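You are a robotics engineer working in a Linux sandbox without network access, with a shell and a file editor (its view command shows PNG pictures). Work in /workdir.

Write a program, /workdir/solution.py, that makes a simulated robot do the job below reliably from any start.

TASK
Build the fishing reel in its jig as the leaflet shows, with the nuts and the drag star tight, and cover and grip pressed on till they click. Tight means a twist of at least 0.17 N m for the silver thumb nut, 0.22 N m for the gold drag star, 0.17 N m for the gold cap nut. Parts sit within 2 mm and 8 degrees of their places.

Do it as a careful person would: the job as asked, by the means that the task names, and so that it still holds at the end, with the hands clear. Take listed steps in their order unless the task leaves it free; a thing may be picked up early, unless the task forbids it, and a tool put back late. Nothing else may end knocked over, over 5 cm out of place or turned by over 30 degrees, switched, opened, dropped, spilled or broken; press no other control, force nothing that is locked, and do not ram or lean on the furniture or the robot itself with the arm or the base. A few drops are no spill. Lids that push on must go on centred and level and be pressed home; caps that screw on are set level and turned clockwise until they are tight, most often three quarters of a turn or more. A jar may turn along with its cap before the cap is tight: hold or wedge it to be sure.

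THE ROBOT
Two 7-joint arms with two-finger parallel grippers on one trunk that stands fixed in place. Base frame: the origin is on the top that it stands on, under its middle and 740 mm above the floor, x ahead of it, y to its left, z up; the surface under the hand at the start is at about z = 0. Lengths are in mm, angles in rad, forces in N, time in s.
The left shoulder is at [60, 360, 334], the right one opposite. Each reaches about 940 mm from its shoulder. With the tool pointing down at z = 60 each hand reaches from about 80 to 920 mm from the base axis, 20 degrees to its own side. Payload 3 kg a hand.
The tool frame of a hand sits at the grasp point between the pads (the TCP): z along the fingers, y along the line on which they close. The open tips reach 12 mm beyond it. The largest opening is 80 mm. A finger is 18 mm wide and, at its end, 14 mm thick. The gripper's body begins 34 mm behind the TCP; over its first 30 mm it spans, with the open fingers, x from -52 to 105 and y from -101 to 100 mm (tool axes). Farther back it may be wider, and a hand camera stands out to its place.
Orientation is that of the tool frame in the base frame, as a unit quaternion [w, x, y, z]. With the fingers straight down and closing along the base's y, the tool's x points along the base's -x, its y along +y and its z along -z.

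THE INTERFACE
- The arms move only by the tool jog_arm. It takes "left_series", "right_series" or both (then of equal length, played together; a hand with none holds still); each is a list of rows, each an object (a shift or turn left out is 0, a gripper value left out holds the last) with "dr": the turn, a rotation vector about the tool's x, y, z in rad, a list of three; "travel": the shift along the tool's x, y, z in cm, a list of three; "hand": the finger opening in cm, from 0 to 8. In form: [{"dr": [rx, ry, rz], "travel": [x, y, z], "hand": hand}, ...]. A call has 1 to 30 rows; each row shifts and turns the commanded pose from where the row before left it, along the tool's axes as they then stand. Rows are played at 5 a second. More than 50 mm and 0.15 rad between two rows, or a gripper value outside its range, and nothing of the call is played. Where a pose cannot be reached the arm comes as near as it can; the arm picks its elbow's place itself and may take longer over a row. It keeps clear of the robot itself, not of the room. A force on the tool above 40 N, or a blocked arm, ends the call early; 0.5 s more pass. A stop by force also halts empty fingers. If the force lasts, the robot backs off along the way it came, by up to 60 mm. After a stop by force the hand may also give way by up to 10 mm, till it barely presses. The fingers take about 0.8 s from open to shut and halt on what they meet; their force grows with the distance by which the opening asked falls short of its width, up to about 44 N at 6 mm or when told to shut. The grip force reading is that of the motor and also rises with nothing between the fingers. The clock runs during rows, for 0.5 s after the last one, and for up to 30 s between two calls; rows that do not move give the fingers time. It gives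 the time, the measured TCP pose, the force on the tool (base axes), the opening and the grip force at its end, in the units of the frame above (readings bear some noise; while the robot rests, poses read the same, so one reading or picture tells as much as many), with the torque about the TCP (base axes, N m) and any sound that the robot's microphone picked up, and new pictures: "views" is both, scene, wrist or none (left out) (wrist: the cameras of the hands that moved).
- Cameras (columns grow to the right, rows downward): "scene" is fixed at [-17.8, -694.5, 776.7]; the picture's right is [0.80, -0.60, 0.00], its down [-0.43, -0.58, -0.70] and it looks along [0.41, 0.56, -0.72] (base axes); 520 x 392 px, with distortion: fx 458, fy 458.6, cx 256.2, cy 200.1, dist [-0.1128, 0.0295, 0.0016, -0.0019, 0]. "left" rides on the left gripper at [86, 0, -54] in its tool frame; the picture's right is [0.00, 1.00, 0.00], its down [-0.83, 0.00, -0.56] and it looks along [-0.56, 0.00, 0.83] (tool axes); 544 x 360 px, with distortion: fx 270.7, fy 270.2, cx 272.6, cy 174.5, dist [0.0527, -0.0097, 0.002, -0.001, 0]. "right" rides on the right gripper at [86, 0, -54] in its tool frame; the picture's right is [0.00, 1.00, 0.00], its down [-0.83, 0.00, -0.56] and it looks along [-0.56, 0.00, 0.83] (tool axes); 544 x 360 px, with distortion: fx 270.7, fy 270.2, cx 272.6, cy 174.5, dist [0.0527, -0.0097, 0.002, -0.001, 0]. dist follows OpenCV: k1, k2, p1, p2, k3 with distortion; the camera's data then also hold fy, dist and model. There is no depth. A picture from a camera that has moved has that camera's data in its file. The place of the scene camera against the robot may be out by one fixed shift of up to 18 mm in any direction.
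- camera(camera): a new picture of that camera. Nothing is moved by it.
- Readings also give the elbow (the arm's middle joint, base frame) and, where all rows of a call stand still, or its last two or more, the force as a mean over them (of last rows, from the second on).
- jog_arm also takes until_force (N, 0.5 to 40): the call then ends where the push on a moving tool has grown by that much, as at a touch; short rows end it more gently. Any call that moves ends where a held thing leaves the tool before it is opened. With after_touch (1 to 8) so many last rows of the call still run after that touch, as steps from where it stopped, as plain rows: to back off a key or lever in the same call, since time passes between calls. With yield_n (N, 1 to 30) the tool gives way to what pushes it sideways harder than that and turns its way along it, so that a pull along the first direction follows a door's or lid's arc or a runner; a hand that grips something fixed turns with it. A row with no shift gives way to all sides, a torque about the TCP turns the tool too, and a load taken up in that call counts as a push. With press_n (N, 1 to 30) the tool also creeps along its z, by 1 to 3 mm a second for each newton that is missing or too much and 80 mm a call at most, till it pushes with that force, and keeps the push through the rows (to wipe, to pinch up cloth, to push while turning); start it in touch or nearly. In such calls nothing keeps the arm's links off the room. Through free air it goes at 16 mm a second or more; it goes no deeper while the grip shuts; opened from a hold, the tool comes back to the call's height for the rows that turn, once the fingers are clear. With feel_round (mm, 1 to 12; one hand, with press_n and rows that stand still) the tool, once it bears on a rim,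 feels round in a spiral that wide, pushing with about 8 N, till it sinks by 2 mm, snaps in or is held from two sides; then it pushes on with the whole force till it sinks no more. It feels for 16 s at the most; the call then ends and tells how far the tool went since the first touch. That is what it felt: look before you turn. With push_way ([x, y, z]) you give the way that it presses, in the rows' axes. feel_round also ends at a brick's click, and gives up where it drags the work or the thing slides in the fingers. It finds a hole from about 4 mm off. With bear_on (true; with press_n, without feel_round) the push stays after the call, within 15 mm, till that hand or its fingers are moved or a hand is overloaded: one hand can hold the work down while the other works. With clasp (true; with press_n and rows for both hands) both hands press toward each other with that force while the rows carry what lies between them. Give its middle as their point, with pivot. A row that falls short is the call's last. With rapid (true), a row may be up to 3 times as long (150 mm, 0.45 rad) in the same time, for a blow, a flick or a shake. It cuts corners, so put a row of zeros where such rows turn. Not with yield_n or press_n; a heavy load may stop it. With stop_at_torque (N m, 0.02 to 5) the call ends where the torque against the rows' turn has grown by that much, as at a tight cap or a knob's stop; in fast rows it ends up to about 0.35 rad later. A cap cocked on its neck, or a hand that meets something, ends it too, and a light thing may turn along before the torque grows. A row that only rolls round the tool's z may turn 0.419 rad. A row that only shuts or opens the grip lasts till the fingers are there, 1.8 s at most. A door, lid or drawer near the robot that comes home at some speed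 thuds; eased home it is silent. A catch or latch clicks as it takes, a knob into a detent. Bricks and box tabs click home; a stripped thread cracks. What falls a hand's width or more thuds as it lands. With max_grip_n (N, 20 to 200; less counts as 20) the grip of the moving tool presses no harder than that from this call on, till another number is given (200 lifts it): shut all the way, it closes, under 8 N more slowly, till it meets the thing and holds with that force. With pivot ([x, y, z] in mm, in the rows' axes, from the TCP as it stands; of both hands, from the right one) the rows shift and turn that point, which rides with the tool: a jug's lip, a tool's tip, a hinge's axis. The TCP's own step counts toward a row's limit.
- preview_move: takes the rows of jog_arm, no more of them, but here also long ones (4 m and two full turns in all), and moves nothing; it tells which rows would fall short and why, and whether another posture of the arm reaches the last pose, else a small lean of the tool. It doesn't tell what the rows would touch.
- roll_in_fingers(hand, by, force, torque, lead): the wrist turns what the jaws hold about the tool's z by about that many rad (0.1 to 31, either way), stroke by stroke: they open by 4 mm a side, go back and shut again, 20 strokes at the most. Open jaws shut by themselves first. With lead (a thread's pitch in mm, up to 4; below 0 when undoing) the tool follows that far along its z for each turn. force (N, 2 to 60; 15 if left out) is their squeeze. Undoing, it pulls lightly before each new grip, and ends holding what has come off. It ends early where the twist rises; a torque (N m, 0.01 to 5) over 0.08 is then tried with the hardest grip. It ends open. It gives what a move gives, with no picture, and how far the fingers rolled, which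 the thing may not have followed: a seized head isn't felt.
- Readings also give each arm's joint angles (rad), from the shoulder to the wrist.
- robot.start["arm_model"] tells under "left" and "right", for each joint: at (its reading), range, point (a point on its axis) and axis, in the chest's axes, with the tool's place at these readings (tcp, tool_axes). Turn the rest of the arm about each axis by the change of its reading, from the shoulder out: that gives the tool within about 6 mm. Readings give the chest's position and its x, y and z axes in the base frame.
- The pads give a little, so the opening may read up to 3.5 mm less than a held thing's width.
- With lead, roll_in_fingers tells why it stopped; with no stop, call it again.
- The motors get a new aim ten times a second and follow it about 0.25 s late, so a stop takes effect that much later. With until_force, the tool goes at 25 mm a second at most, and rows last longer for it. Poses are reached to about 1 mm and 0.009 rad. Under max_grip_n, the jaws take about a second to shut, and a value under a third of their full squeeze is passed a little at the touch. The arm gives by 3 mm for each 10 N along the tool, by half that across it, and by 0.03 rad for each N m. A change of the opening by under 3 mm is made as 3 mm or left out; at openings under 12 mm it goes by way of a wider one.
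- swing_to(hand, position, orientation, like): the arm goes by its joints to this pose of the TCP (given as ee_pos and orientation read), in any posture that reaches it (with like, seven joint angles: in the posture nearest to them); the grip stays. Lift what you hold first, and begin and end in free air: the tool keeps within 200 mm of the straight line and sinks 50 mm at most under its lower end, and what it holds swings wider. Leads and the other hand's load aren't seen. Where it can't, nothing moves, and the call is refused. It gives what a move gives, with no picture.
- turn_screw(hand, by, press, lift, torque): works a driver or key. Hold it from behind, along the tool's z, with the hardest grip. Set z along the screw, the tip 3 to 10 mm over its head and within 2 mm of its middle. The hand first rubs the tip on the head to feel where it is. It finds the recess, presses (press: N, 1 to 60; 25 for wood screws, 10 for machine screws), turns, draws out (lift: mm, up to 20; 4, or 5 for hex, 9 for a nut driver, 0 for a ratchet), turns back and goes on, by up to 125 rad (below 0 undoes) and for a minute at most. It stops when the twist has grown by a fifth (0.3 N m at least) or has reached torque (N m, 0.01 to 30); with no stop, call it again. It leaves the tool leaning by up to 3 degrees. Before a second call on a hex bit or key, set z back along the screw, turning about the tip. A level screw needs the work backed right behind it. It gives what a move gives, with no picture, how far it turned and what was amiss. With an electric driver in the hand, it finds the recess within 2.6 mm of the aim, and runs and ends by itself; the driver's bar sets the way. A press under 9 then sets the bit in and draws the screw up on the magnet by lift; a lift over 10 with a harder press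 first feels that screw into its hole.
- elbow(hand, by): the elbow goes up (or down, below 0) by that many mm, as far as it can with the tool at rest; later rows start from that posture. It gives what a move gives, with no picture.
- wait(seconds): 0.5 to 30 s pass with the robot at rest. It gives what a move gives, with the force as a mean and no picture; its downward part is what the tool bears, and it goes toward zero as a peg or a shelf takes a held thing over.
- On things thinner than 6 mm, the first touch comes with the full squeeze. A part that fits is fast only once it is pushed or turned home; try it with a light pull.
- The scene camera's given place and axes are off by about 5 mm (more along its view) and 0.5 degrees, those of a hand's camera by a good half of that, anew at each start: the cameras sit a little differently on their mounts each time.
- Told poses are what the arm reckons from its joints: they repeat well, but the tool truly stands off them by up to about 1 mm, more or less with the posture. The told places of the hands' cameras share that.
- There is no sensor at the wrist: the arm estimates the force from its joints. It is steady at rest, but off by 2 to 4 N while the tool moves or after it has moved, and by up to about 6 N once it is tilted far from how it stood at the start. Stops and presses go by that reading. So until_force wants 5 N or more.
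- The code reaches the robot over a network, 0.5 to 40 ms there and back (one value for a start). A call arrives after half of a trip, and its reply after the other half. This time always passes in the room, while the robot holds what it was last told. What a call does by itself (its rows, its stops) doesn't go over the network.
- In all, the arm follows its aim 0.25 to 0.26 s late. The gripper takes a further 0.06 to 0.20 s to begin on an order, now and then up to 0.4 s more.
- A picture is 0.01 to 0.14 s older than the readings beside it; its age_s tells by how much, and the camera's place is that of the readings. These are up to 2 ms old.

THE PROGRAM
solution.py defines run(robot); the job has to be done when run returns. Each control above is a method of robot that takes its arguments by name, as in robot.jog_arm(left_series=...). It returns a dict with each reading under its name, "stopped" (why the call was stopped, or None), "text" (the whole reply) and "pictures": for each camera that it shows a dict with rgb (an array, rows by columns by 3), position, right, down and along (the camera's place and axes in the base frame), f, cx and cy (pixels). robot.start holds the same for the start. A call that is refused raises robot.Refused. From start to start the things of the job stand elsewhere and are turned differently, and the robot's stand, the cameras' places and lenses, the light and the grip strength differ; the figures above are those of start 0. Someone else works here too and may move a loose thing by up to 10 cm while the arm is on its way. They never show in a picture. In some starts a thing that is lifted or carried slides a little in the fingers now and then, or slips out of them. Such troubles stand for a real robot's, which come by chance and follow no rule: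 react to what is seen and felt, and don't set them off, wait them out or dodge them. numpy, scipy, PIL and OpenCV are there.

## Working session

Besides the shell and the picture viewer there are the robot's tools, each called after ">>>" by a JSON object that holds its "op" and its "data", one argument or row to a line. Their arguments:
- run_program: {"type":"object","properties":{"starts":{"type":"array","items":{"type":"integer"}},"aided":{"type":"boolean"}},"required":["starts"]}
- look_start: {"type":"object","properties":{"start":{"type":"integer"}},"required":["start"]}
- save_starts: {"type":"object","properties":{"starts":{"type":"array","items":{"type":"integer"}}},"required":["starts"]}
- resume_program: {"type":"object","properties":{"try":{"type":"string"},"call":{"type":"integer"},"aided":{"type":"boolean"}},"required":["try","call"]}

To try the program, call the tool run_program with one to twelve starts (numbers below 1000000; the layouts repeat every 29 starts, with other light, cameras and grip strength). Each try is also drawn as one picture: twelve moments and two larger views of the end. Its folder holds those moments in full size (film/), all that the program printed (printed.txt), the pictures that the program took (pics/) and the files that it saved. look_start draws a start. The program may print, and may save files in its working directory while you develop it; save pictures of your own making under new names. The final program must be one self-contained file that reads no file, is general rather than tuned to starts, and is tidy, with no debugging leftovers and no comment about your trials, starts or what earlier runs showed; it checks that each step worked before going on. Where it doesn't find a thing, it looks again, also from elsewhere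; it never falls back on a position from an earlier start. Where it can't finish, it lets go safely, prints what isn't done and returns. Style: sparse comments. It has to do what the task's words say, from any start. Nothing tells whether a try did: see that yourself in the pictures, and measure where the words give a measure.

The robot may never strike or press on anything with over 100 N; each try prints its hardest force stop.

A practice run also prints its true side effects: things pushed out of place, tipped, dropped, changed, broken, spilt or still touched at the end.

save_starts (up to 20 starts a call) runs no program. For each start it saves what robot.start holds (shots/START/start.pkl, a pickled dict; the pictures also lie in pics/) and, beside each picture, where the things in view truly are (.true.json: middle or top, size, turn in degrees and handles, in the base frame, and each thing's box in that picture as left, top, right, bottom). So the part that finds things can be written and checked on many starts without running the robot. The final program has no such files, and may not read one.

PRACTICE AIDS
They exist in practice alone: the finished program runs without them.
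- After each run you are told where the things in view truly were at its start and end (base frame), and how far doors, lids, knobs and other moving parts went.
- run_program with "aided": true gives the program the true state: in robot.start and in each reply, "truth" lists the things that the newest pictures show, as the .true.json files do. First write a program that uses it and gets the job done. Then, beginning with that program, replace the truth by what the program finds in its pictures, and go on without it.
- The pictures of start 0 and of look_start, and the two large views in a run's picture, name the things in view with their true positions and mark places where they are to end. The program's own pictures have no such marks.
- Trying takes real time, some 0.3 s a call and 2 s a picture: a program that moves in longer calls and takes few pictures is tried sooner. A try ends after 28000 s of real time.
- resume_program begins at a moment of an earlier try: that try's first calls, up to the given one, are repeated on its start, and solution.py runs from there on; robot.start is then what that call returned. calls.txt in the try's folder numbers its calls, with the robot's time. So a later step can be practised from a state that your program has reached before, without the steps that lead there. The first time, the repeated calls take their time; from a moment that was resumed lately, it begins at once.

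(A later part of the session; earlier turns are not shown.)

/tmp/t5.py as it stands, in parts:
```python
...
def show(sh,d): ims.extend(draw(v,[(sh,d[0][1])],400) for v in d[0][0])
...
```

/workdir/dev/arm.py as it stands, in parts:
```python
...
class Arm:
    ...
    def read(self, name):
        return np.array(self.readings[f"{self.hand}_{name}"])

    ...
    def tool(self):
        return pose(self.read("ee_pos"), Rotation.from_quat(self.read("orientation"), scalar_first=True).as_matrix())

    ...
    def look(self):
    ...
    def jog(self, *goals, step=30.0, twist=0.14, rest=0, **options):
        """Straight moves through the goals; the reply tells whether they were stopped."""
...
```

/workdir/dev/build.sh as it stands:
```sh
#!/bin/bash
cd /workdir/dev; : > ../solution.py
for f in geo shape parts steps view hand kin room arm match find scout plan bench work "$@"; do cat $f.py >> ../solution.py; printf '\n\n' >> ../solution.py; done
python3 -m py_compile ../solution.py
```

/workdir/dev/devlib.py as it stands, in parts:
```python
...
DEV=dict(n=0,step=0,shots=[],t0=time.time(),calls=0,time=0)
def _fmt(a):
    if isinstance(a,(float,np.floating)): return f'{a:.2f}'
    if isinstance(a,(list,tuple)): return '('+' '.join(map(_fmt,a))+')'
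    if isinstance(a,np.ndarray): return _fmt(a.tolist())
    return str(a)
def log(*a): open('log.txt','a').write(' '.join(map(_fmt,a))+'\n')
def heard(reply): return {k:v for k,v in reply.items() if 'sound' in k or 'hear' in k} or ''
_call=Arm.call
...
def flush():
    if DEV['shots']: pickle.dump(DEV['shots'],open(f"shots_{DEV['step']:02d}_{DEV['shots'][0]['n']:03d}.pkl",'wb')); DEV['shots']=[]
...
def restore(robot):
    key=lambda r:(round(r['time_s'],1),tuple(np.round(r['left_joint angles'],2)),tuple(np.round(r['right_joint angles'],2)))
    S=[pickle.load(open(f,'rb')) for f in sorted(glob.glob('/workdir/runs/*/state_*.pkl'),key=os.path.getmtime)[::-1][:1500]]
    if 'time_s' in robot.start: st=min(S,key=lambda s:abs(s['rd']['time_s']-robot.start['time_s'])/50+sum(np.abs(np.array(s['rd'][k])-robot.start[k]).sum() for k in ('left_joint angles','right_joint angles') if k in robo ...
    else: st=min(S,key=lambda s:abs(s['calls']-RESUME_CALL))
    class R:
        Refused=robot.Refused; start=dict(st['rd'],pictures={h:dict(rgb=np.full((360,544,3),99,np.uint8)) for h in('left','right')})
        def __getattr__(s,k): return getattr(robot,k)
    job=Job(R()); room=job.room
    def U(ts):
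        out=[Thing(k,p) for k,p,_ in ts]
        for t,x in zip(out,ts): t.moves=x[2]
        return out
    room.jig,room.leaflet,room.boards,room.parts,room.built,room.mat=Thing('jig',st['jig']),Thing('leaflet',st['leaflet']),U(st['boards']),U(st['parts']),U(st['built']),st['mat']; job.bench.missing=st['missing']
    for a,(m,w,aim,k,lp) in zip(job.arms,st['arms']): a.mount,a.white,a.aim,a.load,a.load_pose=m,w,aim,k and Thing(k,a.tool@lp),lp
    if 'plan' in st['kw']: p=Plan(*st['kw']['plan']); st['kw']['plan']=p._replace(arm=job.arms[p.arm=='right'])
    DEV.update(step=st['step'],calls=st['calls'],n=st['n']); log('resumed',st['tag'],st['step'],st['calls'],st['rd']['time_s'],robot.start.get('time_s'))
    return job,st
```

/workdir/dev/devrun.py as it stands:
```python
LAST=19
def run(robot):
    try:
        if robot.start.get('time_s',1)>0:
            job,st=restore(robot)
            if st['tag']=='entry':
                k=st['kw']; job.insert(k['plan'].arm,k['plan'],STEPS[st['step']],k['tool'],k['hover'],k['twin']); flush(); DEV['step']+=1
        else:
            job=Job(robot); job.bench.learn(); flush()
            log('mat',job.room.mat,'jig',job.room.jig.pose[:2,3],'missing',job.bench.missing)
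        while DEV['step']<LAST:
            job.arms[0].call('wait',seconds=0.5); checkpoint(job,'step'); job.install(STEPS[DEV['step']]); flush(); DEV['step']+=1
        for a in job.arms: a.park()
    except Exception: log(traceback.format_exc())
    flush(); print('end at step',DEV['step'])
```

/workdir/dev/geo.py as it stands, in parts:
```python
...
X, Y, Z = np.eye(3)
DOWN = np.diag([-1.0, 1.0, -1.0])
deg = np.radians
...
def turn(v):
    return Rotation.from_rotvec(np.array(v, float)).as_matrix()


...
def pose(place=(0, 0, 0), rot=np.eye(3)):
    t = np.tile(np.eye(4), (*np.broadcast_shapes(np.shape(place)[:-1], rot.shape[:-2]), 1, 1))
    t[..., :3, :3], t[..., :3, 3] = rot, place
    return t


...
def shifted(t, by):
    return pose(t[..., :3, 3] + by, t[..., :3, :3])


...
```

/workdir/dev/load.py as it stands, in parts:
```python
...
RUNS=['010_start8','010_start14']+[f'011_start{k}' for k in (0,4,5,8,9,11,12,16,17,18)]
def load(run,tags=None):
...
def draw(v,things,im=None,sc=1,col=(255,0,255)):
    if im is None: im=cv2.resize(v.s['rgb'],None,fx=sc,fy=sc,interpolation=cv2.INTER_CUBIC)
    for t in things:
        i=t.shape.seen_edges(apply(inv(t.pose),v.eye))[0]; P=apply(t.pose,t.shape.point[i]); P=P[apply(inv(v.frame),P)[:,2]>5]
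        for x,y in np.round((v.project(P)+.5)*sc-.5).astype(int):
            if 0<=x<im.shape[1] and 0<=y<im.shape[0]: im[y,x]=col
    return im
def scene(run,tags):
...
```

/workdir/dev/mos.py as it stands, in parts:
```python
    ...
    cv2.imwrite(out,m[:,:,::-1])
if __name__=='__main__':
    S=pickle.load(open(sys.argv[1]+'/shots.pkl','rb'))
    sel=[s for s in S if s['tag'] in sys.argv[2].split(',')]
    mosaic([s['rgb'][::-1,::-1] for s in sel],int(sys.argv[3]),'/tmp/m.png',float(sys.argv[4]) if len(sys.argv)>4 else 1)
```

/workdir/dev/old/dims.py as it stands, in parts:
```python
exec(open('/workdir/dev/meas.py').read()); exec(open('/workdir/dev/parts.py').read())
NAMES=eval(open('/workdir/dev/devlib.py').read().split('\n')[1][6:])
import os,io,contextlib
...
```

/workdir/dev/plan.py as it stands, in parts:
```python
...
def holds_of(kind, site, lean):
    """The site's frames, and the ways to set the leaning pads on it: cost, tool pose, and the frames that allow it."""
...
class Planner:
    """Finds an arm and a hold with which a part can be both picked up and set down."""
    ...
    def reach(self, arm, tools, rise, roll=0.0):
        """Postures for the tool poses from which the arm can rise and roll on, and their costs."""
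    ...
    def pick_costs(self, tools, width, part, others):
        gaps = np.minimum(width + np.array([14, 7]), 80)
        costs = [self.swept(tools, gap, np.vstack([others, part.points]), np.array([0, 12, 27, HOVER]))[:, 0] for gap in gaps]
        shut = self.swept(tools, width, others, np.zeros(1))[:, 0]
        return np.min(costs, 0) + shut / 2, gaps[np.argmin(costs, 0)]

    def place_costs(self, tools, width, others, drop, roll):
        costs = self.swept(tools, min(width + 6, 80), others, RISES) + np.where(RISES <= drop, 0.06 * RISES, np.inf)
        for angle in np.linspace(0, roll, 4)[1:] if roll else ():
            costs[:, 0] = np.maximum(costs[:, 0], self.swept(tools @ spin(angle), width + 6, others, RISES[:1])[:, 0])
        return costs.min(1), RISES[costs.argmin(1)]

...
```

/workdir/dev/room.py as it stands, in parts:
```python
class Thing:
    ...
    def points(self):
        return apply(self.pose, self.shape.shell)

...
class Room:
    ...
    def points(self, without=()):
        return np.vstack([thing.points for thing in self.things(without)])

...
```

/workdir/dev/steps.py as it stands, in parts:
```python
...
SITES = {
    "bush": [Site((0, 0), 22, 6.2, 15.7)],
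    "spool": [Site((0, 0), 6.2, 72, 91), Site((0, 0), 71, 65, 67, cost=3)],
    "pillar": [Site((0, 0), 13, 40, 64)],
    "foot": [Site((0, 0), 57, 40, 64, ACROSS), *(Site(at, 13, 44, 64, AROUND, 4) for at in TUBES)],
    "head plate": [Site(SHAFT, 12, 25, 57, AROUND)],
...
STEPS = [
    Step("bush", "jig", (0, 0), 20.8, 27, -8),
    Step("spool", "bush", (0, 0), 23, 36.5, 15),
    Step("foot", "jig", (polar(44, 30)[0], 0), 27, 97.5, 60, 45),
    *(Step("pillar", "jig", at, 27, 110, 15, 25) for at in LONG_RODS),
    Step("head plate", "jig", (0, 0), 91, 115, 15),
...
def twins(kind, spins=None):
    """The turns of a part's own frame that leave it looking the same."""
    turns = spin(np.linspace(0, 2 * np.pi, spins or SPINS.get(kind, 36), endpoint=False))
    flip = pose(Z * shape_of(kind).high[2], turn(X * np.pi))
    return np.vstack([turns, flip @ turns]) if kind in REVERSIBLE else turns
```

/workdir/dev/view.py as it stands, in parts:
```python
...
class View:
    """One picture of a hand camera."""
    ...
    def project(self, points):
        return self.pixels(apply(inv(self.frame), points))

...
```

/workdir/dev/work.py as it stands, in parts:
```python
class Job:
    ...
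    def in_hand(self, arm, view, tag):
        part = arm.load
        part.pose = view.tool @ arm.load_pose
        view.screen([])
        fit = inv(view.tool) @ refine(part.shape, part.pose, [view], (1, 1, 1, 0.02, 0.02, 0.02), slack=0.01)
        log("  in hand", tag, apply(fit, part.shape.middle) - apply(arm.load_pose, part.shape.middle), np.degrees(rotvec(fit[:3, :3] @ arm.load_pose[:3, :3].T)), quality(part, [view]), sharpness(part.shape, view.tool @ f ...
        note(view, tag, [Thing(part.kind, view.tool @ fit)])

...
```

```bash
cd /workdir; cat > /tmp/t20.py <<'EOF'
exec(open('/workdir/dev/load.py').read())
np.set_printoptions(suppress=True,legacy='1.25',precision=1,linewidth=200)
run=RUNS[int(sys.argv[1])]
V,room=scene(run,['survey']); f=f'/workdir/runs/{run}/parts.pkl'
room.parts=[Thing(*p) for p in pickle.load(open(f,'rb'))]; P=Planner(room.arms,room); print(run)
for st in STEPS[:2]:
    part=next(p for p in room.parts if p.kind==st.kind); room.parts.remove(part); room.built.append(Thing(st.kind,room.jig.pose@pose([*st.at,st.seat])))
st=STEPS[2]; part=next(p for p in room.parts if p.kind=='foot'); print(part.pose)
goals=room.jig.pose@pose([*st.at,st.seat])@twins('foot'); starts=part.pose@twins('foot'); others=room.points([part])
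site=SITES['foot'][0]
for slant in (-60,-45,-38,-30,30,38,45,53,60):
    frames,holds=holds_of('foot',site,slant)
    print('slant',slant,len(holds))
    sides=[p[:,None]@frames for p in (starts,goals)]
    rough=[s@pose(Z*site.high,turn(Y*deg(slant))@DOWN) for s in sides]
    print('  z',rough[0][...,2,2].ravel(),rough[1][...,2,2].ravel(),'reach',[(P.reach(a,rough[0],45)[1].ravel(),P.reach(a,rough[1],90)[1].ravel()) for a in room.arms])
    best=[]
    for cost,hold,fits in holds:
        up=P.pick_costs((sides[0]@hold).reshape(-1,4,4),site.width,part,others)[0].reshape(2,2)
        dn,fall=P.place_costs((sides[1]@hold).reshape(-1,4,4),site.width,others,60,0); dn=dn.reshape(2,2); fall=fall.reshape(2,2)
        up[(rough[0][...,2,2]>-.4)]=np.inf; dn[(rough[1][...,2,2]>-.4)]=np.inf
        for k in range(2):
            if fits[k] and np.isfinite(dn[:,k].min()): best.append((cost+up[:,k].min()+dn[:,k].min(),cost,up[:,k].min(),dn[:,k].min(),fall[dn[:,k].argmin(),k],k,*hold[:3,3]))
    for b in sorted(best)[:3]: print('    ',np.array(b))
EOF
ls runs/*/parts.pkl; python3 /tmp/t20.py 2
```

```text
runs/011_start0/parts.pkl
runs/011_start4/parts.pkl
runs/011_start5/parts.pkl
011_start0
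[[ -0.    1.   -0.2 238.6]
 [  0.   -0.2  -1.  477.2]
 [ -1.   -0.   -0.   20.6]
 [  0.    0.    0.    1. ]]
slant -60 99
  z [-0.9  0.9 -0.9  0.9] [-0.5 -0.5  0.5  0.5] reach [(array([inf, inf, inf, inf]), array([inf, 0.2, inf, inf])), (array([inf, inf, inf, inf]), array([inf, 0.2, inf, inf]))]
     [ 4.2  1.3  0.5  2.5 41.   0.  -9.   0.  48. ]
     [ 4.7  1.5  0.7  2.5 41.   0.  -9.   0.  46.5]
     [ 5.   1.9  0.7  2.5 41.   0.  -9.   0.  45. ]
slant -45 104
  z [-0.7  0.7 -0.7  0.7] [-0.7 -0.7  0.7  0.7] reach [(array([inf, inf, inf, inf]), array([inf,  0., inf, inf])), (array([inf, inf, inf, inf]), array([inf,  0., inf, inf]))]
     [ inf  0.1  inf  0.1  0.   1.   0.   0.  52.5]
     [ inf  0.1  inf  0.1  0.   1.   0.   0.  51. ]
     [ inf  0.1  inf  2.  34.   0.   0.   0.  51. ]
slant -38 106
  z [-0.6  0.6 -0.6  0.6] [-0.8 -0.8  0.8  0.8] reach [(array([inf, inf, inf, inf]), array([0.6, 0. , inf, inf])), (array([inf, inf, inf, inf]), array([0.6, 0. , inf, inf]))]
     [ inf  0.1  inf  0.   0.   1.   0.   0.  49.5]
     [ inf  0.1  inf  1.7 28.   0.   0.   0.  49.5]
     [ inf  0.1  inf  0.1  0.   1.   0.   0.  51. ]
slant -30 108
  z [-0.5  0.5 -0.5  0.5] [-0.9 -0.9  0.9  0.9] reach [(array([inf, inf, inf, inf]), array([0.7, 0. , inf, inf])), (array([inf, inf, inf, inf]), array([0.7, 0. , inf, inf]))]
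     [ inf  0.1  inf  0.   0.   1.   0.   0.  49.5]
     [ inf  0.1  inf  1.4 23.   0.   0.   0.  49.5]
     [ inf  0.1  inf  0.   0.   1.   0.   0.  51. ]
slant 30 108
  z [ 0.5 -0.5  0.5 -0.5] [-0.9 -0.9  0.9  0.9] reach [(array([inf, inf, inf, inf]), array([ 0.,  0., inf, inf])), (array([inf, inf, inf, inf]), array([ 0.,  0., inf, inf]))]
     [ inf  0.1  inf  0.   0.   0.   0.   0.  49.5]
     [ inf  0.1  inf  1.4 23.   1.   0.   0.  49.5]
     [ inf  0.1  inf  0.   0.   0.   0.   0.  51. ]
slant 38 106
  z [ 0.6 -0.6  0.6 -0.6] [-0.8 -0.8  0.8  0.8] reach [(array([inf, inf, inf, inf]), array([ 0.,  0., inf, inf])), (array([inf, inf, inf, inf]), array([ 0.,  0., inf, inf]))]
     [ inf  0.1  inf  0.   0.   0.   0.   0.  49.5]
     [ inf  0.1  inf  1.7 28.   1.   0.   0.  49.5]
     [ inf  0.1  inf  0.1  0.   0.   0.   0.  51. ]
slant 45 104
  z [ 0.7 -0.7  0.7 -0.7] [-0.7 -0.7  0.7  0.7] reach [(array([inf, inf, inf, inf]), array([ 0.,  0., inf, inf])), (array([inf, inf, inf, inf]), array([ 0.,  0., inf, inf]))]
     [ inf  0.1  inf  0.1  0.   0.   0.   0.  52.5]
     [ inf  0.1  inf  0.1  0.   0.   0.   0.  51. ]
     [ inf  0.1  inf  2.  34.   1.   0.   0.  51. ]
slant 53 99
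  z [ 0.8 -0.8  0.8 -0.8] [-0.6 -0.6  0.6  0.6] reach [(array([inf, inf, inf, inf]), array([ 0.,  0., inf, inf])), (array([inf, inf, inf, inf]), array([ 0.,  0., inf, inf]))]
     [ inf  0.1  inf  0.   0.   0.   3.   0.  52.5]
     [ inf  0.1  inf  0.   0.   0.   3.   0.  54. ]
     [ inf  0.1  inf  0.   0.   0.   3.   0.  55.5]
slant 60 99
  z [ 0.9 -0.9  0.9 -0.9] [-0.5 -0.5  0.5  0.5] reach [(array([inf, inf, inf, inf]), array([0.2, 0. , inf, inf])), (array([inf, inf, inf, inf]), array([0.2, 0. , inf, inf]))]
     [ 3.7  0.5  0.1  3.  50.   1.   0.   0.  45. ]
     [ 3.8  0.8  0.   3.  50.   1.   3.   0.  45. ]
     [ 4.1  0.2  0.9  3.  50.   1.   0.   0.  46.5]
```

```bash
cd /workdir/dev; sed -i 's/27, 97.5, 60, 45)/27, 97.5, 60, 50)/' steps.py; sed -i 's/^LAST=19/LAST=2/' devrun.py; ./build.sh devlib devrun; (for i in $(seq 1 400); do echo "$(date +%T) $(free -m | awk 'NR==2{print $3}') $(ps aux --sort=-rss | awk 'NR>1&&NR<5{printf "%s:%s:%s ",$3,int($6/1024),$11}')"; sleep 10; done > /tmp/mem.log 2>&1 &) ; echo ok
```

```text
ok
```

>>> {"op": "run_program", "data": {
  "starts": [2,0],
  "aided": true
}}

```text
start 2: the program ran to its end; ended at 458 s after 228 calls; force stops 3, the hardest at 64 N; side effects: boat bush is still touched; picture: runs/012_start2/film.png
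truly, at the start (base frame, mm): brass spool bush middle [233.0, 311.0, 8.0], turned -142.0 degrees; green braid spool middle [503.0, 306.0, 46.0], turned -27.0 degrees; reel foot middle [352.0, 301.0, 23.0], turned 59.0 degrees; frame pillar middle [290.0, 242.0, 42.0], turned -89.0 degrees; frame pillar middle [291.0, 187.0, 42.0], turned -89.0 degrees; reel head plate middle [409.0, 152.0, 48.0], turned -89.0 degrees; steel pinion middle [146.0, -110.0, 6.0], turned 53.0 degrees; brass main gear middle [510.0, -441.0, 5.0], turned 46.0 degrees; black drag washer middle [350.0, -140.0, 19.0], turned -90.0 degrees; steel drag washer middle [350.0, -210.0, 20.0], turned -90.0 degrees; black drag washer middle [350.0, -280.0, 19.0], turned -90.0 degrees; flanged drag sleeve middle [185.0, -312.0, 9.0], turned 101.0 degrees; crank arm middle [433.0, -104.0, 25.0], turned -133.0 degrees; silver thumb nut middle [220.0, 126.0, 7.0], turned -68.0 degrees; silver thumb nut middle [332.0, 407.0, 17.0], turned 109.0 degrees; black gear cover middle [426.0, -5.0, 13.0], turned -144.0 degrees
truly, at the end (base frame, mm): brass spool bush middle [182.0, 240.0, 104.0], turned -125.0 degrees; green braid spool middle [502.0, 308.0, 46.0], turned -28.0 degrees; reel foot middle [333.0, 296.0, 23.0], turned 72.0 degrees; frame pillar middle [260.0, 241.0, 42.0], turned -133.0 degrees; frame pillar middle [263.0, 187.0, 42.0], turned -85.0 degrees; reel head plate middle [402.0, 153.0, 48.0], turned -83.0 degrees; steel pinion middle [146.0, -110.0, 6.0], turned 53.0 degrees; brass main gear middle [510.0, -441.0, 5.0], turned 46.0 degrees; black drag washer middle [350.0, -140.0, 19.0], turned -90.0 degrees; steel drag washer middle [350.0, -210.0, 20.0], turned -90.0 degrees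; black drag washer middle [350.0, -280.0, 19.0], turned -90.0 degrees; flanged drag sleeve middle [185.0, -312.0, 9.0], turned 101.0 degrees; crank arm middle [433.0, -104.0, 25.0], turned -133.0 degrees; silver thumb nut middle [175.0, 136.0, 7.0], turned 21.0 degrees; black gear cover middle [426.0, -5.0, 13.0], turned -144.0 degrees; gold drag star middle [291.0, -419.0, 16.0], turned -59.0 degrees
end at step 0

start 0: the program ran to its end; ended at 365 s after 208 calls; force stops 1, the hardest at 80 N; side effects: none; picture: runs/012_start0/film.png
truly, at the start (base frame, mm): green braid spool middle [347.0, 353.0, 56.0], turned 180.0 degrees; reel foot middle [232.0, 447.0, 13.0], turned 167.0 degrees; frame pillar middle [267.0, 255.0, 42.0], turned -95.0 degrees; frame pillar middle [262.0, 200.0, 42.0], turned -95.0 degrees; reel head plate middle [380.0, 201.0, 48.0], turned 68.0 degrees; steel pinion middle [321.0, -322.0, 16.0], turned 83.0 degrees; black drag washer middle [350.0, -140.0, 19.0], turned -90.0 degrees; steel drag washer middle [350.0, -210.0, 20.0], turned -90.0 degrees; black drag washer middle [350.0, -280.0, 19.0], turned -90.0 degrees; flanged drag sleeve middle [502.0, -337.0, 9.0], turned 18.0 degrees; crank arm middle [421.0, -356.0, 31.0], turned -129.0 degrees; silver thumb nut middle [221.0, 289.0, 9.0], turned 52.0 degrees; silver thumb nut middle [456.0, 398.0, 17.0], turned 108.0 degrees; black gear cover middle [412.0, -252.0, 23.0], turned -164.0 degrees; gold drag star middle [288.0, -422.0, 16.0], turned -4.0 degrees; gold cap nut middle [233.0, -307.0, 12.0], turned -104.0 degrees
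truly, at the end (base frame, mm): green braid spool middle [286.0, 0.0, 70.0], turned -13.0 degrees; reel foot middle [232.0, 447.0, 13.0], turned 167.0 degrees; frame pillar middle [267.0, 255.0, 42.0], turned -95.0 degrees; frame pillar middle [262.0, 200.0, 42.0], turned -95.0 degrees; reel head plate middle [380.0, 201.0, 48.0], turned 68.0 degrees; steel pinion middle [321.0, -322.0, 16.0], turned 83.0 degrees; brass main gear middle [65.0, -143.0, 5.0], turned -150.0 degrees; black drag washer middle [350.0, -140.0, 19.0], turned -90.0 degrees; steel drag washer middle [350.0, -210.0, 20.0], turned -90.0 degrees; black drag washer middle [350.0, -280.0, 19.0], turned -90.0 degrees; flanged drag sleeve middle [502.0, -337.0, 9.0], turned 18.0 degrees; crank arm middle [421.0, -356.0, 31.0], turned -129.0 degrees; silver thumb nut middle [221.0, 289.0, 9.0], turned 52.0 degrees; silver thumb nut middle [456.0, 398.0, 17.0], turned 108.0 degrees; black gear cover middle [412.0, -252.0, 23.0], turned -164.0 degrees; gold drag star middle [288.0, -422.0, 16.0], turned -4.0 degrees
end at step 2
```

```bash
cd /workdir; for k in 2 0; do echo "--- $k"; cat runs/012_start$k/log.txt | cut -c1-330; ls runs/012_start$k; done; tail -50 /tmp/mem.log | awk 'NR%4==0'
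```

```text
--- 2
mat ((0.00 -599.64) (698.70 597.36)) jig (284.70 0.36) missing ()
== call 138 step 0 t 236.30 real 334.56
TROUBLE the bush was not where it had been seen
plan bush (192.21 237.18 7.96) 0.00 True 4.03 left drop 0.00 hold (-3.00 0.00 20.20) lean -8.00
pick bush shift (0.08 -0.14 0.20) tilt 0.00 q (0.68 2.00) (0.33 0.37 0.29 0.24)
TROUBLE the left arm did not get through: stopped in row 2 (left hand): the force on the tool passed its limit at 64 N (the readings are from after the stop); the commanded pose is now the measured one
plan bush (191.99 237.93 7.93) 0.00 True 4.04 left drop 0.00 hold (-3.00 0.00 20.20) lean -8.00
TROUBLE the bush was moved
plan bush (180.94 240.26 7.89) 0.00 True 4.24 left drop 0.00 hold (-3.00 0.00 20.20) lean -8.00
pick bush shift (-0.34 0.73 0.02) tilt 0.00 q (0.74 1.00) (0.39 0.24 0.39)
  settled 2 (-0.48 -0.23 0.21) (0.57 0.01 0.40)
  down None (0.88 -0.25 -0.07) (0.90 -0.10 -0.30)
  gap 20.40 22 41.10 (0.87 -0.25 -0.17) (1.10 -0.10 -0.10)
  in hand grasped (-0.81 0.08 -0.29) (0.07 0.02 -0.01) (0.42 0.79) 0.38 gap 20.40
TROUBLE swing_to was refused: it found no way there; nothing moved
Traceback (most recent call last):
  File "solution.py", line 1763, in run
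    job.arms[0].call('wait',seconds=0.5); checkpoint(job,'step'); job.install(STEPS[DEV['step']]); flush(); DEV['step']+=1
                                                                  ~~~~~~~~~~~^^^^^^^^^^^^^^^^^^^^
  File "solution.py", line 1693, in install
    return self.mount(plan.arm, plan, step, twin)
           ~~~~~~~~~~^^^^^^^^^^^^^^^^^^^^^^^^^^^^
  File "solution.py", line 1619, in mount
    views = self.bench.stereo(arm, hover, q, shifted(self.seat(step), Z * (step.entry - step.seat))[:3, 3], [host])
  File "solution.py", line 1525, in stereo
    arm.travel(joints[0], tool)
    ~~~~~~~~~~^^^^^^^^^^^^^^^^^
  File "solution.py", line 914, in travel
    reply = self.call("swing_to", hand=self.hand, position=goal[:3, 3].tolist(), like=stop.tolist(),
  File "solution.py", line 1715, in _c
    r=_call(self,name,**kw); DEV['calls']+=1; DEV['last']=r; return r
  File "solution.py", line 769, in call
    raise Trouble(f"{name} was refused: {refusal}") from None
<run_path>.Trouble: swing_to was refused: it found no way there; nothing moved

calls.txt
film
film.png
log.txt
pics
printed.txt
shots_00_000.pkl
shots_00_056.pkl
solution.py
state_0138.pkl
--- 0
mat ((0.00 -596.03) (699.27 597.97)) jig (285.27 0.97) missing ()
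== call 100 step 0 t 187.60 real 282.17
plan bush (209.60 -128.61 7.85) 0.00 True 3.93 left drop 0.00 hold (-3.00 0.00 20.20) lean -8.00
pick bush shift (-0.11 -0.30 -0.01) tilt 0.00 q (0.77 2.00) (0.25 0.35 0.37 0.27)
  settled 2 (-0.21 -0.16 0.65) (0.00 0.48 0.12)
  down None (-0.12 0.38 0.51) (1.20 -0.20 0.00)
  gap 20.70 22 44.10 (-0.14 0.38 0.41) (1.30 -0.40 0.20)
  in hand grasped (-1.36 -0.10 0.41) (0.32 0.27 -0.05) (0.54 0.79) 0.38 gap 20.70
  in hand hover (-0.21 -0.02 -0.06) (0.02 -0.12 -0.00) (0.57 0.79) 0.30 gap 20.70
  host jig (-0.44 -0.71 -0.31) (-0.08 0.10 -0.05) (0.29 0.25)
  settled 2 (-0.42 0.12 -0.05) (0.04 -0.22 -0.07)
  in hand entry (-1.28 -0.14 0.52) (-0.04 -0.42 0.01) (0.46 0.79) 0.30 gap 20.70
== call 134 entry 0 t 255.80 real 385.64
   down stopped in row 4 (left hand): the force on the tool changed by as much as was asked; the commanded pose now lies on the row's line, as far along as the tool got off (0.31 -0.48 3.89) F (1.40 -0.70 -0.40) T (0.13 0.11 -0.11) gap 20.70 
   feel stopped in row 2 (left hand): the force on the tool passed its limit at 80 N (the readings are from after the stop); the commanded pose is now the measured one off (0.31 -0.18 0.69) F (1.80 -0.40 -1.40) T (0.03 -0.01 -0.14) gap 20.70 
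time_s: 260.1
left_ee_pos: [288.0, 0.1, 41.3]
left_orientation: [0.0, 0.997, -0.002, -0.071]
left_contact_force: [1.8, -0.4, -1.4]
left_mean force: [-0.51, 0.35, 6.62]
left_torque: [0.03, -0.01, -0.14]
left_finger_gap: 20.7
left_finger_force: 44.4
left_joint angles: [1.018, 0.332, -0.003, 2.55, 0.35
   down stopped in row 2 (left hand): the force on the tool changed by as much as was asked; the commanded pose now lies on the row's line, as far along as the tool got off (0.41 -0.28 0.59) F (0.90 -0.50 -1.00) T (0.07 -0.04 0.01) gap 20.70 
  check (0.65 -0.19 0.62) (-0.87 0.47 0.05) (0.64 3.00) 0.28
== call 149 step 1 t 279.00 real 416.70
TROUBLE the gear was moved
plan spool (346.82 353.75 55.90) 0.00 True 1.19 right drop 0.00 hold (0.00 0.00 87.50) lean 15.00
pick spool shift (0.43 0.77 0.37) tilt 0.00 q (0.76 1.97) (0.27 0.24 0.28 0.32)
  settled 2 (0.65 -0.48 -0.57) (0.05 0.09 -0.69)
  down None (-0.27 0.03 0.36) (-0.60 -0.90 0.50)
  gap 6.50 6.20 44.10 (-0.27 0.03 0.36) (-0.40 -0.70 1.10)
  in hand grasped (0.28 0.25 -0.22) (0.33 0.24 0.09) (0.62 0.75) 0.42 gap 6.50
  in hand hover (1.25 0.01 -0.16) (-0.00 0.98 0.00) (0.22 0.73) 0.12 gap 6.40
  host bush (-0.03 0.07 -0.12) (-0.00 -0.00 0.00) (0.55 0.00)
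  settled 2 (0.66 0.29 0.09) (-0.03 0.03 0.12)
  in hand entry (1.33 -0.08 0.67) (0.18 1.82 0.05) (0.31 0.75) 0.26 gap 6.40
== call 196 entry 1 t 347.80 real 501.39
   down stopped in row 5 (right hand): the force on the tool changed by as much as was asked; the commanded pose now lies on the row's line, as far along as the tool got off (0.14 0.90 5.32) F (-1.20 -2.10 0.50) T (0.32 -0.09 0.15) gap 6.40 
  check (0.83 0.26 1.65) (0.23 -0.25 0.35) (0.70 2.83) 0.33
calls.txt
film
film.png
log.txt
pics
printed.txt
shots_00_000.pkl
shots_00_037.pkl
shots_01_049.pkl
solution.py
state_0100.pkl
state_0134.pkl
state_0149.pkl
state_0196.pkl
```

View /workdir/runs/012_start2/film.png

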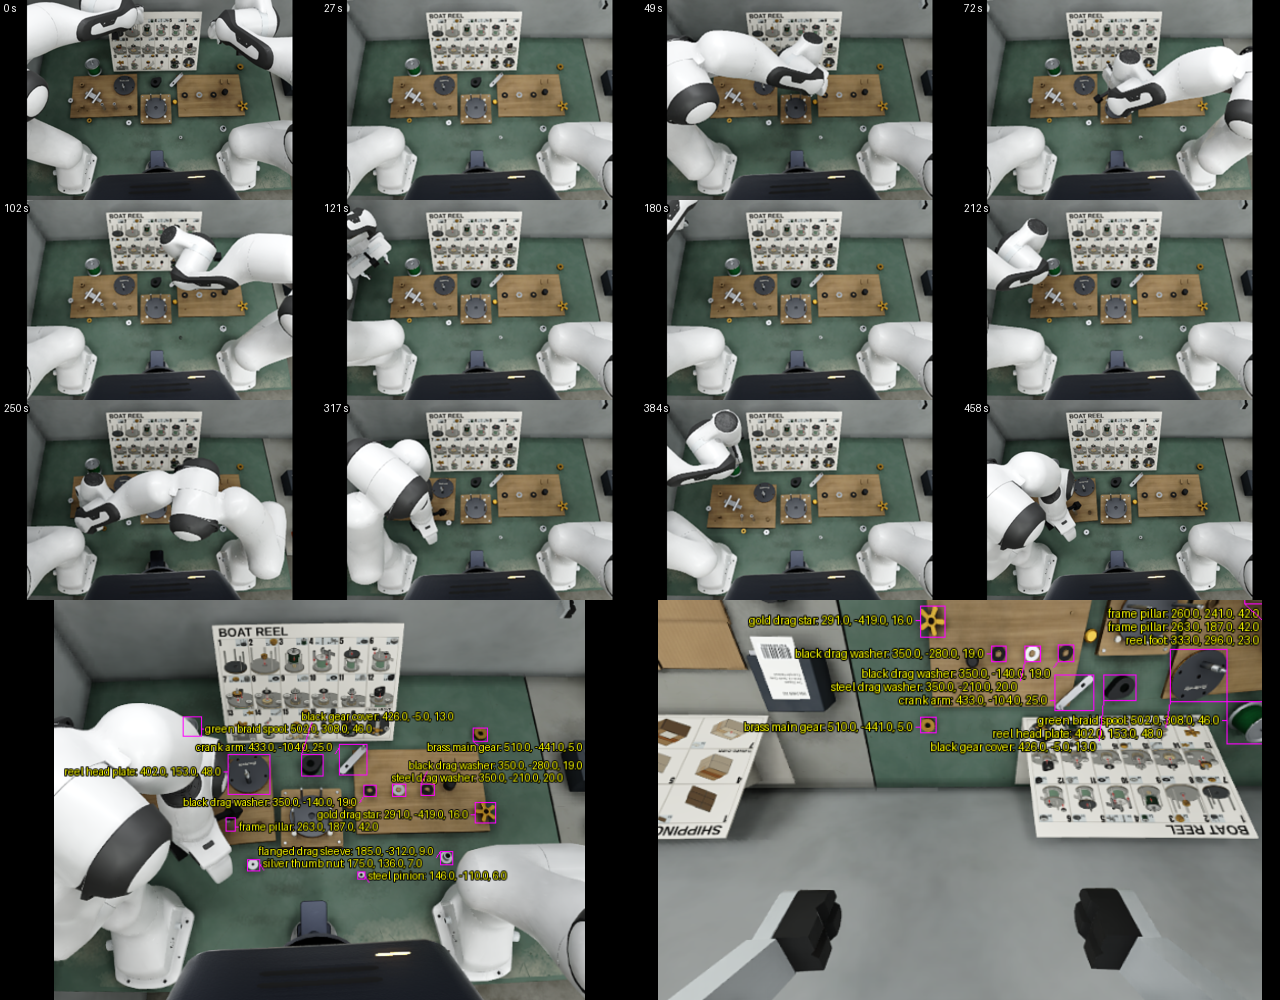

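```bash
cd /workdir; sed -n 138,230p runs/012_start2/calls.txt | cut -c1-260; echo; sed -n 128,142p runs/012_start0/calls.txt | cut -c1-400
```

```text
138 236.3 s wait
139 239.0 s swing_to
140 241.3 s swing_to
141 243.2 s swing_to
142 245.8 s swing_to
143 249.9 s swing_to
144 249.9 s camera
145 251.2 s swing_to
146 254.5 s swing_to
147 254.5 s camera
148 256.6 s swing_to
149 256.6 s camera
150 261.8 s swing_to
151 261.8 s camera
152 265.2 s swing_to
153 265.2 s camera
154 267.8 s swing_to
155 268.9 s swing_to
156 268.9 s camera
157 272.4 s swing_to
158 272.4 s camera
159 300.9 s jog_arm
160 302.9 s swing_to
161 304.8 s swing_to
162 306.5 s swing_to
163 308.7 s swing_to
164 310.5 s swing_to
165 312.4 s swing_to
166 314.2 s swing_to
167 314.3 s camera
168 315.5 s swing_to
169 315.5 s camera
170 317.5 s jog_arm
171 320.0 s swing_to
172 321.9 s swing_to
173 323.8 s swing_to
174 325.6 s swing_to
175 327.7 s swing_to
176 329.6 s swing_to
177 331.3 s swing_to
178 332.5 s swing_to
179 332.5 s camera
180 335.9 s swing_to
181 335.9 s camera
182 363.1 s jog_arm
183 364.4 s swing_to
184 366.9 s swing_to
185 368.6 s swing_to
186 370.8 s swing_to
187 372.6 s swing_to
188 374.5 s swing_to
189 376.3 s swing_to
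190 376.3 s camera
191 377.5 s swing_to
192 377.5 s camera
193 380.0 s swing_to
194 381.9 s swing_to
195 383.9 s swing_to
196 385.7 s swing_to
197 387.7 s swing_to
198 390.3 s swing_to
199 392.1 s swing_to
200 393.2 s swing_to
201 393.2 s camera
202 395.6 s swing_to
203 397.0 s swing_to
204 402.0 s swing_to
205 402.0 s camera
206 429.8 s jog_arm
207 432.3 s swing_to
208 435.1 s swing_to
209 437.9 s swing_to
210 439.8 s swing_to
211 441.7 s swing_to
212 443.4 s swing_to
213 445.2 s swing_to
214 447.0 s swing_to
215 447.0 s camera
216 448.9 s jog_arm
217 449.6 s jog_arm
218 450.3 s jog_arm
219 451.0 s jog_arm
220 452.1 s jog_arm
221 453.2 s jog_arm
222 453.2 s camera
223 454.6 s jog_arm
224 457.8 s swing_to

128 251.7 s swing_to
129 251.7 s camera
130 253.7 s jog_arm
131 254.4 s jog_arm
132 255.2 s jog_arm
133 255.8 s jog_arm
134 255.8 s camera
135 257.4 s jog_arm
136 260.1 s jog_arm
137 261.0 s jog_arm
138 261.0 s camera
139 261.9 s jog_arm
140 264.2 s jog_arm
141 264.2 s camera
142 265.8 s swing_to
```

```bash
cd /workdir; cat dev/mos.py; cat > dev/show.py <<'EOF'
# usage: show.py run n1 n2 ... [crop]  -> /tmp/m.png ; without numbers lists the shots
exec(open('/workdir/dev/load.py').read())
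np.set_printoptions(suppress=True,legacy='1.25',precision=1,linewidth=200)
def shots(run): return {s['n']:s for f in sorted(glob.glob(f'/workdir/runs/{run}/shots_*.pkl')) for s in pickle.load(open(f,'rb'))}
def view_of(s):
    v=View(s,s['hand'],s['tool'],s['gap'],s['mount'],s['white']); v.s=s; v.bare=np.unpackbits(s['bare']).reshape(360,544); v.free=v.bare.copy(); return v
if __name__=='__main__' and sys.argv[0].endswith('show.py'):
    S=shots(sys.argv[1]); a=sys.argv[2:]; crop='crop' in a; raw='raw' in a; ns=[int(x) for x in a if x.isdigit()]
    if not ns:
        for n,s in S.items():
            if s['notes'] or 'all' in a: print(n,s['hand'],s['tool'][:3,3],[(t,[k for k,_ in th]) for t,th in s['notes']])
    ims=[]
    for n in ns:
        s=S[n]; v=view_of(s); T=[Thing(k,p) for _,th in s['notes'] for k,p in th]
        if crop and T:
            c=v.project(T[0].middle); r=int(np.clip(1.3*T[0].shape.radius*270/np.linalg.norm(T[0].middle-v.eye),35,130)); sc=max(2,round(240/r))
            im=draw(v,[] if raw else T,sc=sc); x,y=np.clip(c,r,v.size-r).astype(int); im=cv2.resize(im[(y-r)*sc:(y+r)*sc,(x-r)*sc:(x+r)*sc],(480,480),interpolation=cv2.INTER_AREA)
        else: im=draw(v,[] if raw else T)
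        im=np.ascontiguousarray(im); cv2.putText(im,f"{n} {' '.join(t for t,_ in s['notes'])}",(4,16),0,0.5,(255,255,0),1); ims.append(im)
    if ims:
        h=max(i.shape[0] for i in ims); w=max(i.shape[1] for i in ims); ims=[np.pad(i,((0,h-i.shape[0]),(0,w-i.shape[1]),(0,0))) for i in ims]; c=min(3,len(ims)) if len(ims)!=4 else 2
        ims+=[0*ims[0]]*(-len(ims)%c); cv2.imwrite('/tmp/m.png',np.vstack([np.hstack(ims[i:i+c]) for i in range(0,len(ims),c)])[...,::-1])
EOF
python3 dev/show.py 012_start2 all | tail -22; python3 dev/show.py 012_start2 63 64 65 66 67 68
```

```text
import pickle,sys,numpy as np,cv2
def mosaic(ims,cols,out,scale=1):
    ims=[cv2.resize(i,None,fx=scale,fy=scale,interpolation=cv2.INTER_CUBIC) if scale!=1 else i for i in ims]
    h=max(i.shape[0] for i in ims); w=max(i.shape[1] for i in ims)
    ims=[np.pad(i,((0,h-i.shape[0]),(0,w-i.shape[1]),(0,0))) for i in ims]
    while len(ims)%cols: ims.append(ims[0]*0)
    m=np.vstack([np.hstack(ims[i:i+cols]) for i in range(0,len(ims),cols)])
    cv2.imwrite(out,m[:,:,::-1])
if __name__=='__main__':
    S=pickle.load(open(sys.argv[1]+'/shots.pkl','rb'))
    sel=[s for s in S if s['tag'] in sys.argv[2].split(',')]
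    mosaic([s['rgb'][::-1,::-1] for s in sel],int(sys.argv[3]),'/tmp/m.png',float(sys.argv[4]) if len(sys.argv)>4 else 1)
51 left [330.8 466.6 216.5] []
52 left [351.1  20.  218.6] []
53 left [188.5   0.5 218.6] []
54 left [129.6 -30.7 216.3] []
55 left [531.1 456.  216.8] []
56 right [239.4 300.5  67.2] []
57 right [257.2 324.9  62.2] []
58 right [249.3 320.2 221. ] []
59 right [304.3 352.  205.2] []
60 right [273.6 239.5 204.6] []
61 right [190.6 239.   68.7] [('inspect', ['bush'])]
62 right [220.1 236.2  61.6] [('inspect', ['bush'])]
63 left [218.8 309.9  75.7] []
64 left [194.2 234.2  64.8] []
65 right [190.9 240.   68.4] [('inspect', ['bush'])]
66 right [220.1 237.7  61.4] [('inspect', ['bush'])]
67 left [218.4 310.5  75.5] []
68 left [193.6 236.1  65.3] []
69 right [191.1 239.9  68.5] [('inspect', ['bush'])]
70 right [192.3 209.2  61. ] [('inspect', ['bush'])]
71 left [183.1 238.1  65.3] []
72 left [183.2 238.1  20.3] [('grasped', ['bush'])]
```

View /tmp/m.png

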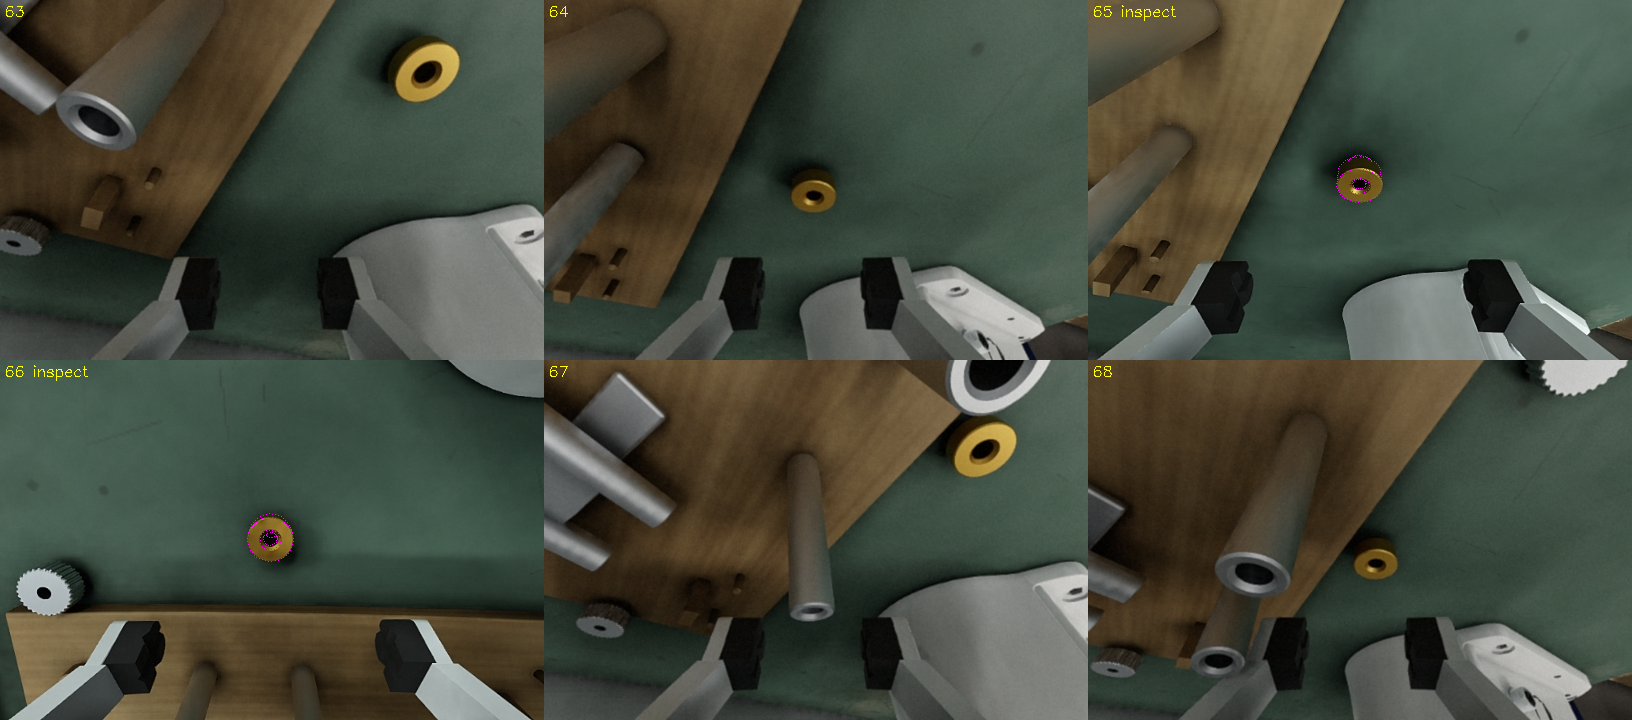

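```bash
cd /workdir/dev; python3 - <<'EOF'
s=open('devlib.py').read()
s=s.replace("""    r=_call(self,name,**kw); DEV['calls']+=1; DEV['last']=r; return r
""","""    try: r=_call(self,name,**kw)
    except Trouble as e:
        open('trace.txt','a').write(f"  refused {self.hand} {name} {_fmt(kw.get('position',''))} like {_fmt(kw.get('like',''))} from {_fmt(self.joints)} {e}\\n"); raise
    DEV['calls']+=1; DEV['last']=r
    if name!='camera':
        o={k:(len(v) if k.endswith('series') else _fmt(v)) for k,v in kw.items() if k not in('hand','orientation')}
        open('trace.txt','a').write(f"{DEV['calls']} {r.get('time_s')} {self.hand} {name} {o} -> {_fmt(self.tool[:3,3])} q {_fmt(self.joints)} F {_fmt(self.read('contact_force'))} gap {self.gap} {heard(r)} {(r['stopped'] or '')[:110]}\\n")
    if r.get('stopped') and ('limit' in r['stopped'] or 'block' in r['stopped']): log('!! FORCE',DEV['calls'],self.hand,name,r['stopped'][:120])
    return r
""")
s=s.replace("""    DEV.update(step=st['step']""","""    for f in st.get('extra',()): f(job)
    DEV.update(step=st['step']""").replace("""    for f in st.get('extra',()): f(job)
""","")
open('devlib.py','w').write(s)
EOF
cat > exp.py <<'EOF'
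def run(robot):
    try:
        job,st=restore(robot); k=st['kw']; arm=k['plan'].arm; tool=k['tool']
        def tell(tag,r): log(tag,(r['stopped'] or '')[:100],'off',arm.tool[:3,3]-tool[:3,3],'aim',arm.aim[:3,3]-tool[:3,3],'F',arm.read('contact_force'),'M',r.get(arm.hand+'_mean force',''),heard(r))
        top=arm.aim; way=(-Z@arm.aim[:3,:3]).tolist()
        log(sorted(robot.start))
        for i in range(16):
            tell('step',arm.jog(shifted(arm.aim,-Z),rest=3))
            if arm.read('contact_force')[2]>9: break
        v=job.bench.scout
        arm.jog(top,step=3)
        for d in ([0,1,0],[0,-1.6,0],[1.2,0,0]):
            arm.jog(shifted(top,np.array(d)),rest=2); tell('offset',arm.jog(shifted(arm.aim,-Z*12),step=1,until_force=8)); tell(' rest',arm.jog(rest=3))
            arm.jog(pose([*arm.aim[:2,3],top[2,3]],top[:3,:3]),step=3); arm.jog(top)
        for step in (1,2,3,5):
            arm.jog(shifted(top,np.array([0,3.,0])),rest=2); tell(f'rim {step}',arm.jog(shifted(arm.aim,-Z*12),step=step,until_force=8)); tell(' rest',arm.jog(rest=3))
            if step==5:
                r=arm.jog(rest=2,press_n=8,feel_round=4,push_way=way); tell('feel',r); log(r['text'][-600:])
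            arm.jog(pose([*arm.aim[:2,3],top[2,3]],top[:3,:3]),step=3); arm.jog(top)
        job.in_hand(arm,arm.look(),'end')
    except Exception: log(traceback.format_exc())
    flush()
EOF
./build.sh devlib exp
```

```text
(no output)
```

>>> {"op": "resume_program", "data": {
  "try": "012_start0",
  "call": 133,
  "aided": true
}}

```text
start 0: the program ran to its end; ended at 320 s after 52 calls; force stops 3, the hardest at 44 N; side effects: boat bush is still touched; picture: runs/013_start0/film.png
truly, at the start (base frame, mm): green braid spool middle [347.0, 353.0, 56.0], turned 180.0 degrees; reel foot middle [232.0, 447.0, 13.0], turned 167.0 degrees; frame pillar middle [267.0, 255.0, 42.0], turned -95.0 degrees; frame pillar middle [262.0, 200.0, 42.0], turned -95.0 degrees; reel head plate middle [380.0, 201.0, 48.0], turned 68.0 degrees; steel pinion middle [321.0, -322.0, 16.0], turned 83.0 degrees; black drag washer middle [350.0, -140.0, 19.0], turned -90.0 degrees; steel drag washer middle [350.0, -210.0, 20.0], turned -90.0 degrees; black drag washer middle [350.0, -280.0, 19.0], turned -90.0 degrees; flanged drag sleeve middle [502.0, -337.0, 9.0], turned 18.0 degrees; crank arm middle [421.0, -356.0, 31.0], turned -129.0 degrees; silver thumb nut middle [221.0, 289.0, 9.0], turned 52.0 degrees; silver thumb nut middle [456.0, 398.0, 17.0], turned 108.0 degrees; black gear cover middle [412.0, -252.0, 23.0], turned -164.0 degrees; gold drag star middle [288.0, -422.0, 16.0], turned -4.0 degrees; gold cap nut middle [233.0, -307.0, 12.0], turned -104.0 degrees
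truly, at the end (base frame, mm): brass spool bush middle [285.0, 1.0, 39.0], turned 30.0 degrees; reel foot middle [232.0, 447.0, 13.0], turned 167.0 degrees; frame pillar middle [262.0, 200.0, 42.0], turned -95.0 degrees; steel pinion middle [321.0, -322.0, 16.0], turned 83.0 degrees; brass main gear middle [65.0, -143.0, 5.0], turned -150.0 degrees; black drag washer middle [350.0, -140.0, 19.0], turned -90.0 degrees; steel drag washer middle [350.0, -210.0, 20.0], turned -90.0 degrees; black drag washer middle [350.0, -280.0, 19.0], turned -90.0 degrees; flanged drag sleeve middle [502.0, -337.0, 9.0], turned 18.0 degrees; crank arm middle [421.0, -356.0, 31.0], turned -129.0 degrees; silver thumb nut middle [221.0, 289.0, 9.0], turned 52.0 degrees; black gear cover middle [412.0, -252.0, 23.0], turned -164.0 degrees; gold drag star middle [288.0, -422.0, 16.0], turned -4.0 degrees; gold cap nut middle [233.0, -307.0, 12.0], turned -104.0 degrees; black crank grip middle [345.0, -90.0, 16.0], turned 110.0 degrees; reel tail plate middle [285.0, 1.0, 62.0], turned -90.0 degrees
```

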